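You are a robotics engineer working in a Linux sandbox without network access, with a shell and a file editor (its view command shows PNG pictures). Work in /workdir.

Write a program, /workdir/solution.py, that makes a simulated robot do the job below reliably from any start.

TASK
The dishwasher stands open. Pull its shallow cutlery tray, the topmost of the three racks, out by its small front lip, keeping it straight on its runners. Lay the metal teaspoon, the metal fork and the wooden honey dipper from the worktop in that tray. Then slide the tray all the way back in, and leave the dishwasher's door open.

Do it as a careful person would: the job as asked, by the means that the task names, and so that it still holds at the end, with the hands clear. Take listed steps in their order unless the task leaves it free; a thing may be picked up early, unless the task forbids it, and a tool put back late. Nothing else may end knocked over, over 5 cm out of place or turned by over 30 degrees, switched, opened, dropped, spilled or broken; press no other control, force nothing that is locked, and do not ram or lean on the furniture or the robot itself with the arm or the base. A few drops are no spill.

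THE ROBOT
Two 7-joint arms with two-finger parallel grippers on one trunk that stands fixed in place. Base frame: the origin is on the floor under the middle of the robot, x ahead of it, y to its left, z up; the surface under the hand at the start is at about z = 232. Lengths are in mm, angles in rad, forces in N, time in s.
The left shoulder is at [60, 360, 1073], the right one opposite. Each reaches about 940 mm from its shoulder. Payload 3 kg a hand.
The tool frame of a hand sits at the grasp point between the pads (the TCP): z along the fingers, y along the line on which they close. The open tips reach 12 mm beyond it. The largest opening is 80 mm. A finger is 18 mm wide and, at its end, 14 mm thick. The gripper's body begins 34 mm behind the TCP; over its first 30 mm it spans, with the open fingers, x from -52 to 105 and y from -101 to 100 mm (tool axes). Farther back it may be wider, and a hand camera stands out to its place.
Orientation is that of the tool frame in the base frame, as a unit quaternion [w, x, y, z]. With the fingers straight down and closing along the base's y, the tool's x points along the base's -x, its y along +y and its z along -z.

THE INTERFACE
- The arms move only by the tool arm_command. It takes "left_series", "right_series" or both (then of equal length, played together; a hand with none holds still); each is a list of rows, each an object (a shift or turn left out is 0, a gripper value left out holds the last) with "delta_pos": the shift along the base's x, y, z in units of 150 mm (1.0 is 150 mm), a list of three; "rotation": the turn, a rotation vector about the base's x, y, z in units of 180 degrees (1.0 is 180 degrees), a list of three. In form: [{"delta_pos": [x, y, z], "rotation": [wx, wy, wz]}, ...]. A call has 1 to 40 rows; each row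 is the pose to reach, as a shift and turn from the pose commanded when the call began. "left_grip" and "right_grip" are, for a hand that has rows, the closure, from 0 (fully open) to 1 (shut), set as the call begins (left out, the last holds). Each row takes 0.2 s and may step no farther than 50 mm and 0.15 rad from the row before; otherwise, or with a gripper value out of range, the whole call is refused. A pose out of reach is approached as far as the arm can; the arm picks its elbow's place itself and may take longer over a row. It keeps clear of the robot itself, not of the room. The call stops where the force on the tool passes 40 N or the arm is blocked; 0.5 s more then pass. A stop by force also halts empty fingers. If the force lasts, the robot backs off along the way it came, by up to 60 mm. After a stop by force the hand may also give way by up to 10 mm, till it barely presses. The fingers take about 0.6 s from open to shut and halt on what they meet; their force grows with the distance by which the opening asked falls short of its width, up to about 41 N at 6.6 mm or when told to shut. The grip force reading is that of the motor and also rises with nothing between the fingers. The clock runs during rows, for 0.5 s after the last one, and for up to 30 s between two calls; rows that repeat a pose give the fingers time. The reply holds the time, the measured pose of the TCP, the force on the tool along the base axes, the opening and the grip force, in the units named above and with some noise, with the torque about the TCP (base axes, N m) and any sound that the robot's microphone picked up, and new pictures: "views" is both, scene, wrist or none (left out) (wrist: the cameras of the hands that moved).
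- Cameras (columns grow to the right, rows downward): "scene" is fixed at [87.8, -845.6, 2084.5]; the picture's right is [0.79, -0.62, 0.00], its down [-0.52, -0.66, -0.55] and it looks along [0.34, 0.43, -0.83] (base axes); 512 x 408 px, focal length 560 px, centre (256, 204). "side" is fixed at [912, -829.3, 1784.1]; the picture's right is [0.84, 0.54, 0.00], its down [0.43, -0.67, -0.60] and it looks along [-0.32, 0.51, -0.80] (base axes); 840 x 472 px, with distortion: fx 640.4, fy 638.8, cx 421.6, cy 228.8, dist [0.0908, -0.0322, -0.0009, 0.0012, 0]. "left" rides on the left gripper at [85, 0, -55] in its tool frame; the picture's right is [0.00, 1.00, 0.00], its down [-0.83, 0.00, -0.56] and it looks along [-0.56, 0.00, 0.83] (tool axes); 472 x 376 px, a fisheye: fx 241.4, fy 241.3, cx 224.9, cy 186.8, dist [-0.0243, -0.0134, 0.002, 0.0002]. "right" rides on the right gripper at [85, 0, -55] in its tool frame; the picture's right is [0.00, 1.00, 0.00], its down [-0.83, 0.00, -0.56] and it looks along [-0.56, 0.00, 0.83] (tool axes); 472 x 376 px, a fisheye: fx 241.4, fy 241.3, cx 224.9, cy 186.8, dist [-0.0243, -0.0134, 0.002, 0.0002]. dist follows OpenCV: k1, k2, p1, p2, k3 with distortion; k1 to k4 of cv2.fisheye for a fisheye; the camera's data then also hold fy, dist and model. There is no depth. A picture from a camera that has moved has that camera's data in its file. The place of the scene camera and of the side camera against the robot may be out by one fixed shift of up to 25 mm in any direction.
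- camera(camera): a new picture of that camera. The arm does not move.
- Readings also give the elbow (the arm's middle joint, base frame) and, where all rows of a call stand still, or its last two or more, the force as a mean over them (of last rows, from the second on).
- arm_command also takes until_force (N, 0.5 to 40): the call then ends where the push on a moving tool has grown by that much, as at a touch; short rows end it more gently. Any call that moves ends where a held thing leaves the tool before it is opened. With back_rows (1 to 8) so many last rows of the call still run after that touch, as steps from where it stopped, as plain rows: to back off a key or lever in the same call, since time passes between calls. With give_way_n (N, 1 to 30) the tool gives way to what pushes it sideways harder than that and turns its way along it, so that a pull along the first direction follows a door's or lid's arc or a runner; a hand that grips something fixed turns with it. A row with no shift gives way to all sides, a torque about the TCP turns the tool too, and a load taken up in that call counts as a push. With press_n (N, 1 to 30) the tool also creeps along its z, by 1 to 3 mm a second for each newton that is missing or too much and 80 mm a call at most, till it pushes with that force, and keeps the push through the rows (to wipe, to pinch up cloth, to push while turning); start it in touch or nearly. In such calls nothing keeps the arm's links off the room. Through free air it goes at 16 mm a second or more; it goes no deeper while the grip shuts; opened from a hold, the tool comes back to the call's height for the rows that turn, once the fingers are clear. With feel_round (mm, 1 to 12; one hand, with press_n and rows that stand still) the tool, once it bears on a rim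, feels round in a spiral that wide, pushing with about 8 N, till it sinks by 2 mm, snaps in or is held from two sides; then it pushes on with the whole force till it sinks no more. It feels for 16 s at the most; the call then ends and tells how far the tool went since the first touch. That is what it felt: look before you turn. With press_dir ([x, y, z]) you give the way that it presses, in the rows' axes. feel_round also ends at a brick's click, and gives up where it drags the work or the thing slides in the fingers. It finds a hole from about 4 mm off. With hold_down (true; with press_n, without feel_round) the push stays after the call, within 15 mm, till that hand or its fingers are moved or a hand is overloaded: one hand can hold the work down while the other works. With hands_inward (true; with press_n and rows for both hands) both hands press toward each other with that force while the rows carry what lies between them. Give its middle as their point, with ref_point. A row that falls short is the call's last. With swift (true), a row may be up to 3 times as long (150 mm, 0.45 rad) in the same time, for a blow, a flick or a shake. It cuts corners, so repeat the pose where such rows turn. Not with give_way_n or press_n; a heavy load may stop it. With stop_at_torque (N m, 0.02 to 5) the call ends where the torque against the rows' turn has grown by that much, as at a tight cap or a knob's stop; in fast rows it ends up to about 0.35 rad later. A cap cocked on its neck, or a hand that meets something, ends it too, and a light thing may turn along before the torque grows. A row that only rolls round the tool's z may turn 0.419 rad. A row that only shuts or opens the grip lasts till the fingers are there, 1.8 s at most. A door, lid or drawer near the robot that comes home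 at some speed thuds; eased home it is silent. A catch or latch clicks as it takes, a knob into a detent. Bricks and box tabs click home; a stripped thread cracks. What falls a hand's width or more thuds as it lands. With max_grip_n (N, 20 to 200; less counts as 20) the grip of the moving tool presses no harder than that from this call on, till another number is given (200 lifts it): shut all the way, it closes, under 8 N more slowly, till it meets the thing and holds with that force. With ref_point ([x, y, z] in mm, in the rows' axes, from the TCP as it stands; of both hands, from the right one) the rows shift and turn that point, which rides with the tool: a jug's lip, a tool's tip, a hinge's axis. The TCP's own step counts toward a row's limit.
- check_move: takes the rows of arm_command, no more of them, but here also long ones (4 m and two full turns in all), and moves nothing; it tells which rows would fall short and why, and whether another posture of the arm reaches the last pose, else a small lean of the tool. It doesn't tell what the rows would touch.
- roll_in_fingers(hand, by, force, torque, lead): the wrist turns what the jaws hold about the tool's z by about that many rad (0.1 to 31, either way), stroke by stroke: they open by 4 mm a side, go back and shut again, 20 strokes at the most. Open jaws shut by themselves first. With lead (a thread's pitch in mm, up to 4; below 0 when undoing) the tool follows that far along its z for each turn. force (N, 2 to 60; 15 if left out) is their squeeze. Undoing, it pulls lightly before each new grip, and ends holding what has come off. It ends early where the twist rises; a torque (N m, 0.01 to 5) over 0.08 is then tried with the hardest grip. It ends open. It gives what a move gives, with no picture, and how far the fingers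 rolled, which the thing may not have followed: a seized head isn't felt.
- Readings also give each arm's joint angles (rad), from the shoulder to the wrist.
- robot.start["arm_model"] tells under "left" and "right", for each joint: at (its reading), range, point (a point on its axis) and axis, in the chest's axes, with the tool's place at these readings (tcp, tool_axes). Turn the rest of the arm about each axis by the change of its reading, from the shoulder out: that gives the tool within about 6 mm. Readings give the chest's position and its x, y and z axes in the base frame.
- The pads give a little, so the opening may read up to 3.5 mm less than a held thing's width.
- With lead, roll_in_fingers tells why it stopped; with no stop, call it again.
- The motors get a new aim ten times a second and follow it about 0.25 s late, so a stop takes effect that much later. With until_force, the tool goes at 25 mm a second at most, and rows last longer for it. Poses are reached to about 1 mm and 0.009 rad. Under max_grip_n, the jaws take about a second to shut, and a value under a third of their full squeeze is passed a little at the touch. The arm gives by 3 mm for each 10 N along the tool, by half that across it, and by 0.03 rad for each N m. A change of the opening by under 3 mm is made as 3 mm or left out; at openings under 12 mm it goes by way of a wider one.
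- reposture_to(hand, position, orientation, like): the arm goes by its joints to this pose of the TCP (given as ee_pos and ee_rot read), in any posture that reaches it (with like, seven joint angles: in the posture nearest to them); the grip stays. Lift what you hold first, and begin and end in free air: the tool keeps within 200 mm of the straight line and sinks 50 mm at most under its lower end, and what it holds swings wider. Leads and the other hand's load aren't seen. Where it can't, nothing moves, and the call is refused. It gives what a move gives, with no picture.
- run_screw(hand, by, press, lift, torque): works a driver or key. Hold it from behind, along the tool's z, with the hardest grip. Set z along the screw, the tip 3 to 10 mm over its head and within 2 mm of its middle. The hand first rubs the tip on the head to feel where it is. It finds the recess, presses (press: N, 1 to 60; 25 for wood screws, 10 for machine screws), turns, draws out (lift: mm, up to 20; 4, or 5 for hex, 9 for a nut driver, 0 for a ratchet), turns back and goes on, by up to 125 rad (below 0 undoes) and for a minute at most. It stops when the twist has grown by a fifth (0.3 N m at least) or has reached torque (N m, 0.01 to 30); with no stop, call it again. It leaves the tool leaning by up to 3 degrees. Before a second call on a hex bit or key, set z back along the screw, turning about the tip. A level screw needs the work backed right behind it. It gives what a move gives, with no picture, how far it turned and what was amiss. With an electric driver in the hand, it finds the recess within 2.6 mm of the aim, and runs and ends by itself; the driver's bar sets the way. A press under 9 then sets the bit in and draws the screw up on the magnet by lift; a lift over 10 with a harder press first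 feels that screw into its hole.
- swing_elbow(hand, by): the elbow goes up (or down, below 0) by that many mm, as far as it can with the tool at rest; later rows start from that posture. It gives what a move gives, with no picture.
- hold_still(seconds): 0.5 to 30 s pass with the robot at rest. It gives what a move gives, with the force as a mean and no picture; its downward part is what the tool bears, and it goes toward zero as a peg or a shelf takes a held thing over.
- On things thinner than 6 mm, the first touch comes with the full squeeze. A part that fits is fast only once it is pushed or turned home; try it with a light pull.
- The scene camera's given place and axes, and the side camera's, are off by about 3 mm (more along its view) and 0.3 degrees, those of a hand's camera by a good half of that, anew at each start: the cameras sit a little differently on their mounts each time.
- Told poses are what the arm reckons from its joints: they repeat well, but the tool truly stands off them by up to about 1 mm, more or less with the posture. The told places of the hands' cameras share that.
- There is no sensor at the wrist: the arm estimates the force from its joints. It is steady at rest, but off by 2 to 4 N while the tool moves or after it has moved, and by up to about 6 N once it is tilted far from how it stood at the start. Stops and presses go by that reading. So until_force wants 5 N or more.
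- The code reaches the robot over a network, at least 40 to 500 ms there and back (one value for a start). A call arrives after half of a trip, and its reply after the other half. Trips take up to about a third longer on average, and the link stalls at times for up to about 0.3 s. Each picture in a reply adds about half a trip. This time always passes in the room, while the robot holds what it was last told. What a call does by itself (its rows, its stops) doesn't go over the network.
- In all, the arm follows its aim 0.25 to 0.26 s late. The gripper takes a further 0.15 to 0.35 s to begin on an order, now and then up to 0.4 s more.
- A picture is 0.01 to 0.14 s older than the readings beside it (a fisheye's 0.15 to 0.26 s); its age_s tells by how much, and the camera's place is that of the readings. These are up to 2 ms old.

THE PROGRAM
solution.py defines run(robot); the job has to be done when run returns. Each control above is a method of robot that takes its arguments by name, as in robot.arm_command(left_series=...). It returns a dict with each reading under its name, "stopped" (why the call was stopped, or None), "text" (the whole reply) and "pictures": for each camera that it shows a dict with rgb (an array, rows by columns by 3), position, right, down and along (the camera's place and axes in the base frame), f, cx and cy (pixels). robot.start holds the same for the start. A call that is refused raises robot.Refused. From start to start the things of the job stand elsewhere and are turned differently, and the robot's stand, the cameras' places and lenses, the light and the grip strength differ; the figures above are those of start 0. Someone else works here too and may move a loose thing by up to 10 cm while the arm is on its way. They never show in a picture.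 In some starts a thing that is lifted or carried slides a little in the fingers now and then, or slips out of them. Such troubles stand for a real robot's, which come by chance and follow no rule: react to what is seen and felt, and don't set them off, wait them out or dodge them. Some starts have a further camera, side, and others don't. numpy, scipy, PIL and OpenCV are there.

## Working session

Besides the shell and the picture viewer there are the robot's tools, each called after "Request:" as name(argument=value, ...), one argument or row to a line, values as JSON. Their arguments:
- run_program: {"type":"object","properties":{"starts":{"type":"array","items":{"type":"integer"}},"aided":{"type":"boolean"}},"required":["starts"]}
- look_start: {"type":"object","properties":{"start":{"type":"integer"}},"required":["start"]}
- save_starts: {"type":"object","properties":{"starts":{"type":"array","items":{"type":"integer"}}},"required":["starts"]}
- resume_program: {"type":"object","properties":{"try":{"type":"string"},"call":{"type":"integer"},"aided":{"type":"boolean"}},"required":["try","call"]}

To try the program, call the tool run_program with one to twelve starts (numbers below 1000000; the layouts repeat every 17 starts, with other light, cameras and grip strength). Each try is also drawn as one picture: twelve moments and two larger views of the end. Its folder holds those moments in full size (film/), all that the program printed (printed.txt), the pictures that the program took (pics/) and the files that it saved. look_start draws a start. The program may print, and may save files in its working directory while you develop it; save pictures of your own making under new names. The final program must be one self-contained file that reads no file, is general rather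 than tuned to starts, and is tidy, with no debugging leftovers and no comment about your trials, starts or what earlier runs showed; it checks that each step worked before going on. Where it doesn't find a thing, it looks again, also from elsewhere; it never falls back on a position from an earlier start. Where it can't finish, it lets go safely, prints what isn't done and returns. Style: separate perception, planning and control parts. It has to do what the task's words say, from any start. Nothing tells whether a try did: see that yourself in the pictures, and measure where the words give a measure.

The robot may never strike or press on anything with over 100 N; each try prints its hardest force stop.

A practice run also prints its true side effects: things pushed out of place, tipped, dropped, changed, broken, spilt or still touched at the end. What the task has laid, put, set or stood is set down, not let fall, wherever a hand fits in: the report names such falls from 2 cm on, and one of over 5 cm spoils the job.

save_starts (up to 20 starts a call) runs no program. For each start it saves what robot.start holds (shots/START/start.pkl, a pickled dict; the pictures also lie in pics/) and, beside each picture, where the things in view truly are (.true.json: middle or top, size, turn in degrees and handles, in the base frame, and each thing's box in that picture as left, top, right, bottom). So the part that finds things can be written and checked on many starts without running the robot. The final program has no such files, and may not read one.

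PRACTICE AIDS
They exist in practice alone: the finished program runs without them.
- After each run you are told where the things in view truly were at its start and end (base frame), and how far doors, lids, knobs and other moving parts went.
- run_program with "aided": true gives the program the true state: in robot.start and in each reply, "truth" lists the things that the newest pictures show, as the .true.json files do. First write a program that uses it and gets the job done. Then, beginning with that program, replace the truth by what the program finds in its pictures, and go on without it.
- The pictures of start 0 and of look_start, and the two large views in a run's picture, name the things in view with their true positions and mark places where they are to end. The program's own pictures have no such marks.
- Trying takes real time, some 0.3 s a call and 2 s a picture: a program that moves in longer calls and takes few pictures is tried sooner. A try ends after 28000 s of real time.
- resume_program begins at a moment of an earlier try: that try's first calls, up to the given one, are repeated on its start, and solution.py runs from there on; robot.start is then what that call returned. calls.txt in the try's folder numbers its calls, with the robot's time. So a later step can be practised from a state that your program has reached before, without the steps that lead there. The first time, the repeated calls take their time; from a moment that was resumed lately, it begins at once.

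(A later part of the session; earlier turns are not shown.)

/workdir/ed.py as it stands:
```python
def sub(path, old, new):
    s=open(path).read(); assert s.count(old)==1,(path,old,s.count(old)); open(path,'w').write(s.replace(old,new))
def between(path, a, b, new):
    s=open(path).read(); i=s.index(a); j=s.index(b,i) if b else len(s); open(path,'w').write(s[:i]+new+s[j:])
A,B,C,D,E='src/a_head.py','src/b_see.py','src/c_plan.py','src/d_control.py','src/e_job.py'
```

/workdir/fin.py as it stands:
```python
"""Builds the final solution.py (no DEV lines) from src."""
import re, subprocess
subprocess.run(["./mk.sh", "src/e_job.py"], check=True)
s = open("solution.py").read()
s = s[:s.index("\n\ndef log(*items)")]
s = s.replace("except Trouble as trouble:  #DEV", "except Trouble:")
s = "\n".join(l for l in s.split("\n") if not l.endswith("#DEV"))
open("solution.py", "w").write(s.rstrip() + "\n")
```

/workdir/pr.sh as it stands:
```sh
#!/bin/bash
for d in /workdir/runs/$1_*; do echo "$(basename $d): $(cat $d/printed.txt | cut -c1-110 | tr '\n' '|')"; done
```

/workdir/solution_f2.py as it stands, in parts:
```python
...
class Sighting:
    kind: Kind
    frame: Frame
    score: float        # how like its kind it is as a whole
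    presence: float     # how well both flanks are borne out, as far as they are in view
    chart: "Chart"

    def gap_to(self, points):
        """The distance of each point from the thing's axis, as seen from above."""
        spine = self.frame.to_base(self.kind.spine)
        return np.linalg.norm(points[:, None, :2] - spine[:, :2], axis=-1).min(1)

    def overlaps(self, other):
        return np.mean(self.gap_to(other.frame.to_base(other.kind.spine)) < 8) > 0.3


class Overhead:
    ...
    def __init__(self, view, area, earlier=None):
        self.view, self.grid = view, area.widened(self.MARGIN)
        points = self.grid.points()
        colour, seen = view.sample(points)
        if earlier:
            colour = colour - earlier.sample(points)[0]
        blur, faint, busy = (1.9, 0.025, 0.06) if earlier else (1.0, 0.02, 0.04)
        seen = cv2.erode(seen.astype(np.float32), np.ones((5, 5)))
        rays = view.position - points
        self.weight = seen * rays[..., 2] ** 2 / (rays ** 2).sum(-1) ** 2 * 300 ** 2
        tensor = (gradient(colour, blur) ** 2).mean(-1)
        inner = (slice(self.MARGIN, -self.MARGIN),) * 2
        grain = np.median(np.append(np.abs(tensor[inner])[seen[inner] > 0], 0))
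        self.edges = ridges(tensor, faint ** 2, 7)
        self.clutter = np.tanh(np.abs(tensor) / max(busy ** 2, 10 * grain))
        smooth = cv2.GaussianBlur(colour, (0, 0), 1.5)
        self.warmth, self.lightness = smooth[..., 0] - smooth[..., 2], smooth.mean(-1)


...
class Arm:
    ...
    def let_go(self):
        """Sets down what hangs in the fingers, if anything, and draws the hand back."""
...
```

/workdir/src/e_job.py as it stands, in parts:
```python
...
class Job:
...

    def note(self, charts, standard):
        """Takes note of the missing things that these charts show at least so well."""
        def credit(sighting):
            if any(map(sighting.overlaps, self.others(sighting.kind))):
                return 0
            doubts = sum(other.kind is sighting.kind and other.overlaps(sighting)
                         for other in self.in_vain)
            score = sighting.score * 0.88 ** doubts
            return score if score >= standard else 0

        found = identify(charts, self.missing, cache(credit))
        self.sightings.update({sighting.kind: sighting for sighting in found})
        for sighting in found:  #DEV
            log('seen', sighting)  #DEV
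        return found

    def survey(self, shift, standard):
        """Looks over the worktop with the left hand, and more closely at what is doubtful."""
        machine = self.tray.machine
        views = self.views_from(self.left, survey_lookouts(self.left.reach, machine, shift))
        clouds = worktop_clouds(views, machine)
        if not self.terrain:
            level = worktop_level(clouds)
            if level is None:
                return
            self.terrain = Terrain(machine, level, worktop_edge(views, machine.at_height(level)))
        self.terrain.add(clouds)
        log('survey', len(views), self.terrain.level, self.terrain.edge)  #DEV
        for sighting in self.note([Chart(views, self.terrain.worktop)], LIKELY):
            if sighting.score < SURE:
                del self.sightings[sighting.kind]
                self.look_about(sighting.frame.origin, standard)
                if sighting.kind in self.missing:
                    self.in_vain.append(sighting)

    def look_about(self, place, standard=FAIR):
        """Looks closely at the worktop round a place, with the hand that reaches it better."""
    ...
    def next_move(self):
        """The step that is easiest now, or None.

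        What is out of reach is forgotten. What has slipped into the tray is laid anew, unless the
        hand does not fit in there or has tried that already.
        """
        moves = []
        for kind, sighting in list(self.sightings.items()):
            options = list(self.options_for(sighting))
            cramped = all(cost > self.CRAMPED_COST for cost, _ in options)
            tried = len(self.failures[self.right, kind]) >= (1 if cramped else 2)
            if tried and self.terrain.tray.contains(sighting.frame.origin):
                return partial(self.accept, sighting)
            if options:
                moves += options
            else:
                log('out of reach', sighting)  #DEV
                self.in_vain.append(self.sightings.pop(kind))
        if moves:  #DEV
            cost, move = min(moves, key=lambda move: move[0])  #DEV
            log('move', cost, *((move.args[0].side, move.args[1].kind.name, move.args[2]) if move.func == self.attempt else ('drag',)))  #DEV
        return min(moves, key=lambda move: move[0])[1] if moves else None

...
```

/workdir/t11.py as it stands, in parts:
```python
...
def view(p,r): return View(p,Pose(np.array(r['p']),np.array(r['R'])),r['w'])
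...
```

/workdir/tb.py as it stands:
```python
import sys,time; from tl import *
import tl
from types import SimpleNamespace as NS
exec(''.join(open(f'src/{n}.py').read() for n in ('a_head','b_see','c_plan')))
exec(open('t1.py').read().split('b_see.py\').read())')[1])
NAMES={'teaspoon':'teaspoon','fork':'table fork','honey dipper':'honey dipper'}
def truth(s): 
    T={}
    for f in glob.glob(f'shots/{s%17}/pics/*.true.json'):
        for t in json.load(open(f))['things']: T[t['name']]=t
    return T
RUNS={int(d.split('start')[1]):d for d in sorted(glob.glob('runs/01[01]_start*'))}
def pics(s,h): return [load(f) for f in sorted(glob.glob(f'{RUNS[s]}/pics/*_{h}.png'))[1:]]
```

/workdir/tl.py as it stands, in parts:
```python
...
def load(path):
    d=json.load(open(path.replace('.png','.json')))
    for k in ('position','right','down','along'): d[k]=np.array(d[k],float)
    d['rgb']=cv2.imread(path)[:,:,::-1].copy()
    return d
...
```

Request:
run_program(
  starts=[110,111,112,113,114,115,116,117,118,119,120,121],
)

```text
start 110: the simulator could not run this start; take another

start 111: the simulator could not run this start; take another

start 112: the program ran to its end; ended at 331 s after 131 calls; force stops 0; side effects: none; picture: runs/029_start112/film.png
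truly, at the start (base frame, mm): teaspoon middle [684.0, 143.0, 901.0], turned 43.0 degrees; table fork middle [665.0, 212.0, 901.0], turned 45.0 degrees; honey dipper middle [672.0, 326.0, 909.0], turned -128.0 degrees; torx screw middle [754.0, 16.0, 901.0], turned 34.0 degrees; torx screw middle [821.0, 177.0, 901.0], turned -35.0 degrees; panel clip middle [843.0, 132.0, 903.0], turned 5.0 degrees
truly, at the end (base frame, mm): dishwasher cutlery rack middle [898.0, -159.0, 734.0], slid to 0.0 (shut 0.0, open 420.0); teaspoon middle [885.0, -143.0, 739.0], turned -45.0 degrees; table fork middle [832.0, -195.0, 739.0], turned 136.0 degrees; honey dipper middle [778.0, -245.0, 746.0], turned 138.0 degrees
truly, parts that move: drill direction switch slides from -5 (shut) to 5 (open) mm: 5 at the start, 5 to 5 on the way, 5 at the end; dishwasher upper rack slides from 0 (shut) to 420 (open) mm: 0 at the start, 0 to 0 on the way, 0 at the end; dishwasher cutlery rack slides from 0 (shut) to 420 (open) mm: 0 at the start, 0 to 420 on the way, 0 at the end; upper spray arm turns from 0 (shut) to 360 (open) degrees: 0 at the start, 0 to 0 on the way, 0 at the end; drill battery catch turns from 0 (shut) to 10 (open) degrees: -0 at the start, -0 to -0 on the way, -0 at the end; drill trigger slides from 0 (shut) to 8 (open) mm: -0 at the start, -0 to -0 on the way, -0 at the end; drill chuck turns from 0 (shut) to 360 (open) degrees: 0 at the start, 0 to 0 on the way, 0 at the end

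start 113: the program ran to its end; ended at 381 s after 158 calls; force stops 0; side effects: none; picture: runs/029_start113/film.png
truly, at the start (base frame, mm): dishwasher cutlery rack middle [934.0, -195.0, 734.0], slid to 0.0 (shut 0.0, open 420.0); teaspoon middle [721.0, 58.0, 901.0], turned 92.0 degrees; table fork middle [688.0, 157.0, 901.0], turned 42.0 degrees; honey dipper middle [609.0, 193.0, 909.0], turned 13.0 degrees
truly, at the end (base frame, mm): dishwasher cutlery rack middle [934.0, -194.0, 734.0], slid to 0.0 (shut 0.0, open 420.0); teaspoon middle [917.0, -177.0, 739.0], turned 135.0 degrees; table fork middle [864.0, -229.0, 739.0], turned -45.0 degrees; honey dipper middle [811.0, -279.0, 747.0], turned -47.0 degrees
truly, parts that move: dishwasher cutlery rack slides from 0 (shut) to 420 (open) mm: 0 at the start, 0 to 420 on the way, 0 at the end; drill direction switch slides from -5 (shut) to 5 (open) mm: 5 at the start, 5 to 5 on the way, 5 at the end; dishwasher upper rack slides from 0 (shut) to 420 (open) mm: 0 at the start, 0 to 0 on the way, 0 at the end; upper spray arm turns from 0 (shut) to 360 (open) degrees: 0 at the start, 0 to 0 on the way, 0 at the end; drill chuck turns from 0 (shut) to 360 (open) degrees: 0 at the start, 0 to 0 on the way, 0 at the end; drill battery catch turns from 0 (shut) to 10 (open) degrees: -0 at the start, -0 to -0 on the way, -0 at the end
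Looking again, as the fork slipped out of the fingers.

start 114: the program ran to its end; ended at 449 s after 182 calls; force stops 0; side effects: none; picture: runs/029_start114/film.png
truly, at the start (base frame, mm): teaspoon middle [711.0, 9.0, 901.0], turned -33.0 degrees; table fork middle [726.0, 174.0, 901.0], turned -135.0 degrees; honey dipper middle [703.0, 226.0, 909.0], turned -144.0 degrees; panel clip middle [914.0, 61.0, 903.0], turned 5.0 degrees
truly, at the end (base frame, mm): dishwasher cutlery rack middle [969.0, -230.0, 734.0], slid to 0.0 (shut 0.0, open 420.0); teaspoon middle [900.0, -267.0, 739.0], turned -45.0 degrees; table fork middle [954.0, -214.0, 739.0], turned -45.0 degrees; honey dipper middle [846.0, -320.0, 747.0], turned -45.0 degrees; kitchen tap spout middle [595.0, 821.0, 1203.0], turned to -46.0 degrees (shut -52.0, open 42.0)
truly, parts that move: kitchen tap spout turns from -52 (shut) to 42 (open) degrees: -46 at the start, -46 to -46 on the way, -46 at the end; drill direction switch slides from -5 (shut) to 5 (open) mm: 5 at the start, 5 to 5 on the way, 5 at the end; dishwasher cutlery rack slides from 0 (shut) to 420 (open) mm: 0 at the start, 0 to 420 on the way, 0 at the end; dishwasher upper rack slides from 0 (shut) to 420 (open) mm: 0 at the start, 0 to 0 on the way, 0 at the end; upper spray arm turns from 0 (shut) to 360 (open) degrees: 0 at the start, 0 to 0 on the way, 0 at the end; drill chuck turns from 0 (shut) to 360 (open) degrees: 0 at the start, 0 to 0 on the way, 0 at the end; drill battery catch turns from 0 (shut) to 10 (open) degrees: -0 at the start, -0 to -0 on the way, -0 at the end
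Looking again, as the teaspoon is not under the hand.

start 115: the program ran to its end; ended at 346 s after 129 calls; force stops 0; side effects: none; picture: runs/029_start115/film.png
truly, at the start (base frame, mm): teaspoon middle [702.0, 77.0, 901.0], turned 71.0 degrees; table fork middle [685.0, 185.0, 901.0], turned 42.0 degrees; honey dipper middle [651.0, 226.0, 909.0], turned 45.0 degrees; torx screw middle [789.0, -19.0, 901.0], turned 34.0 degrees; torx screw middle [857.0, 142.0, 901.0], turned -35.0 degrees
truly, at the end (base frame, mm): dishwasher cutlery rack middle [934.0, -195.0, 734.0], slid to 0.0 (shut 0.0, open 420.0); teaspoon middle [914.0, -174.0, 739.0], turned -45.0 degrees; table fork middle [862.0, -232.0, 739.0], turned 135.0 degrees; honey dipper middle [809.0, -283.0, 747.0], turned -44.0 degrees
truly, parts that move: dishwasher cutlery rack slides from 0 (shut) to 420 (open) mm: 0 at the start, 0 to 420 on the way, 0 at the end; dishwasher upper rack slides from 0 (shut) to 420 (open) mm: 0 at the start, 0 to 0 on the way, 0 at the end; upper spray arm turns from 0 (shut) to 360 (open) degrees: 0 at the start, 0 to 0 on the way, 0 at the end; drill battery catch turns from 0 (shut) to 10 (open) degrees: -0 at the start, -0 to -0 on the way, -0 at the end; drill direction switch slides from -5 (shut) to 5 (open) mm: 5 at the start, 5 to 5 on the way, 5 at the end; drill trigger slides from 0 (shut) to 8 (open) mm: -0 at the start, -0 to -0 on the way, -0 at the end; drill chuck turns from 0 (shut) to 360 (open) degrees: 0 at the start, 0 to 0 on the way, 0 at the end

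start 116: the program ran to its end; ended at 295 s after 110 calls; force stops 0; side effects: none; picture: runs/029_start116/film.png
truly, at the start (base frame, mm): teaspoon middle [751.0, 94.0, 901.0], turned 2.0 degrees; table fork middle [700.0, 177.0, 901.0], turned 45.0 degrees; honey dipper middle [593.0, 181.0, 909.0], turned -129.0 degrees
truly, at the end (base frame, mm): dishwasher cutlery rack middle [934.0, -194.0, 734.0], slid to 0.0 (shut 0.0, open 420.0); teaspoon middle [865.0, -231.0, 739.0], turned 135.0 degrees; table fork middle [813.0, -283.0, 739.0], turned 135.0 degrees; honey dipper middle [919.0, -176.0, 747.0], turned 135.0 degrees
truly, parts that move: dishwasher cutlery rack slides from 0 (shut) to 420 (open) mm: 0 at the start, 0 to 420 on the way, 0 at the end; dishwasher upper rack slides from 0 (shut) to 420 (open) mm: 0 at the start, 0 to 0 on the way, 0 at the end; upper spray arm turns from 0 (shut) to 360 (open) degrees: 0 at the start, 0 to 0 on the way, 0 at the end; drill chuck turns from 0 (shut) to 360 (open) degrees: 0 at the start, 0 to 0 on the way, 0 at the end; drill battery catch turns from 0 (shut) to 10 (open) degrees: -0 at the start, -0 to -0 on the way, -0 at the end

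start 117: the program ran to its end; ended at 307 s after 128 calls; force stops 0; side effects: none; picture: runs/029_start117/film.png
truly, at the start (base frame, mm): teaspoon middle [771.0, 78.0, 901.0], turned 45.0 degrees; table fork middle [830.0, 355.0, 901.0], turned -138.0 degrees; honey dipper middle [655.0, 131.0, 909.0], turned 37.0 degrees; torx screw middle [824.0, -54.0, 901.0], turned 34.0 degrees
truly, at the end (base frame, mm): dishwasher cutlery rack middle [969.0, -230.0, 734.0], slid to 0.0 (shut 0.0, open 420.0); teaspoon middle [902.0, -268.0, 739.0], turned 135.0 degrees; table fork middle [846.0, -317.0, 739.0], turned 135.0 degrees; honey dipper middle [956.0, -214.0, 747.0], turned -45.0 degrees; kitchen tap spout middle [596.0, 820.0, 1203.0], turned to -46.0 degrees (shut -52.0, open 42.0)
truly, parts that move: kitchen tap spout turns from -52 (shut) to 42 (open) degrees: -46 at the start, -46 to -46 on the way, -46 at the end; dishwasher upper rack slides from 0 (shut) to 420 (open) mm: 0 at the start, 0 to 0 on the way, 0 at the end; dishwasher cutlery rack slides from 0 (shut) to 420 (open) mm: 0 at the start, 0 to 420 on the way, 0 at the end; upper spray arm turns from 0 (shut) to 360 (open) degrees: 0 at the start, 0 to 0 on the way, 0 at the end; drill battery catch turns from 0 (shut) to 10 (open) degrees: -0 at the start, -0 to -0 on the way, -0 at the end; drill chuck turns from 0 (shut) to 360 (open) degrees: 0 at the start, 0 to 0 on the way, 0 at the end; tap lever turns from 0 (shut) to 60 (open) degrees: -0 at the start, -0 to -0 on the way, -0 at the end

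start 118: the simulator could not run this start; take another

start 119: the simulator could not run this start; take another

start 120: the simulator could not run this start; take another

start 121: the program ran to its end; ended at 313 s after 128 calls; force stops 0; side effects: none; picture: runs/029_start121/film.png
truly, at the start (base frame, mm): teaspoon middle [735.0, 55.0, 901.0], turned 27.0 degrees; table fork middle [605.0, 125.0, 901.0], turned 138.0 degrees; honey dipper middle [770.0, 261.0, 909.0], turned -50.0 degrees
truly, at the end (base frame, mm): dishwasher cutlery rack middle [934.0, -194.0, 734.0], slid to 0.0 (shut 0.0, open 420.0); teaspoon middle [914.0, -174.0, 739.0], turned -45.0 degrees; table fork middle [864.0, -229.0, 739.0], turned 135.0 degrees; honey dipper middle [812.0, -283.0, 747.0], turned -45.0 degrees
truly, parts that move: dishwasher cutlery rack slides from 0 (shut) to 420 (open) mm: 0 at the start, 0 to 420 on the way, 0 at the end; dishwasher upper rack slides from 0 (shut) to 420 (open) mm: 0 at the start, 0 to 0 on the way, 0 at the end; upper spray arm turns from 0 (shut) to 360 (open) degrees: 0 at the start, 0 to 0 on the way, 0 at the end; drill battery catch turns from 0 (shut) to 10 (open) degrees: -0 at the start, -0 to -0 on the way, -0 at the end; drill chuck turns from 0 (shut) to 360 (open) degrees: 0 at the start, 0 to 0 on the way, 0 at the end
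```

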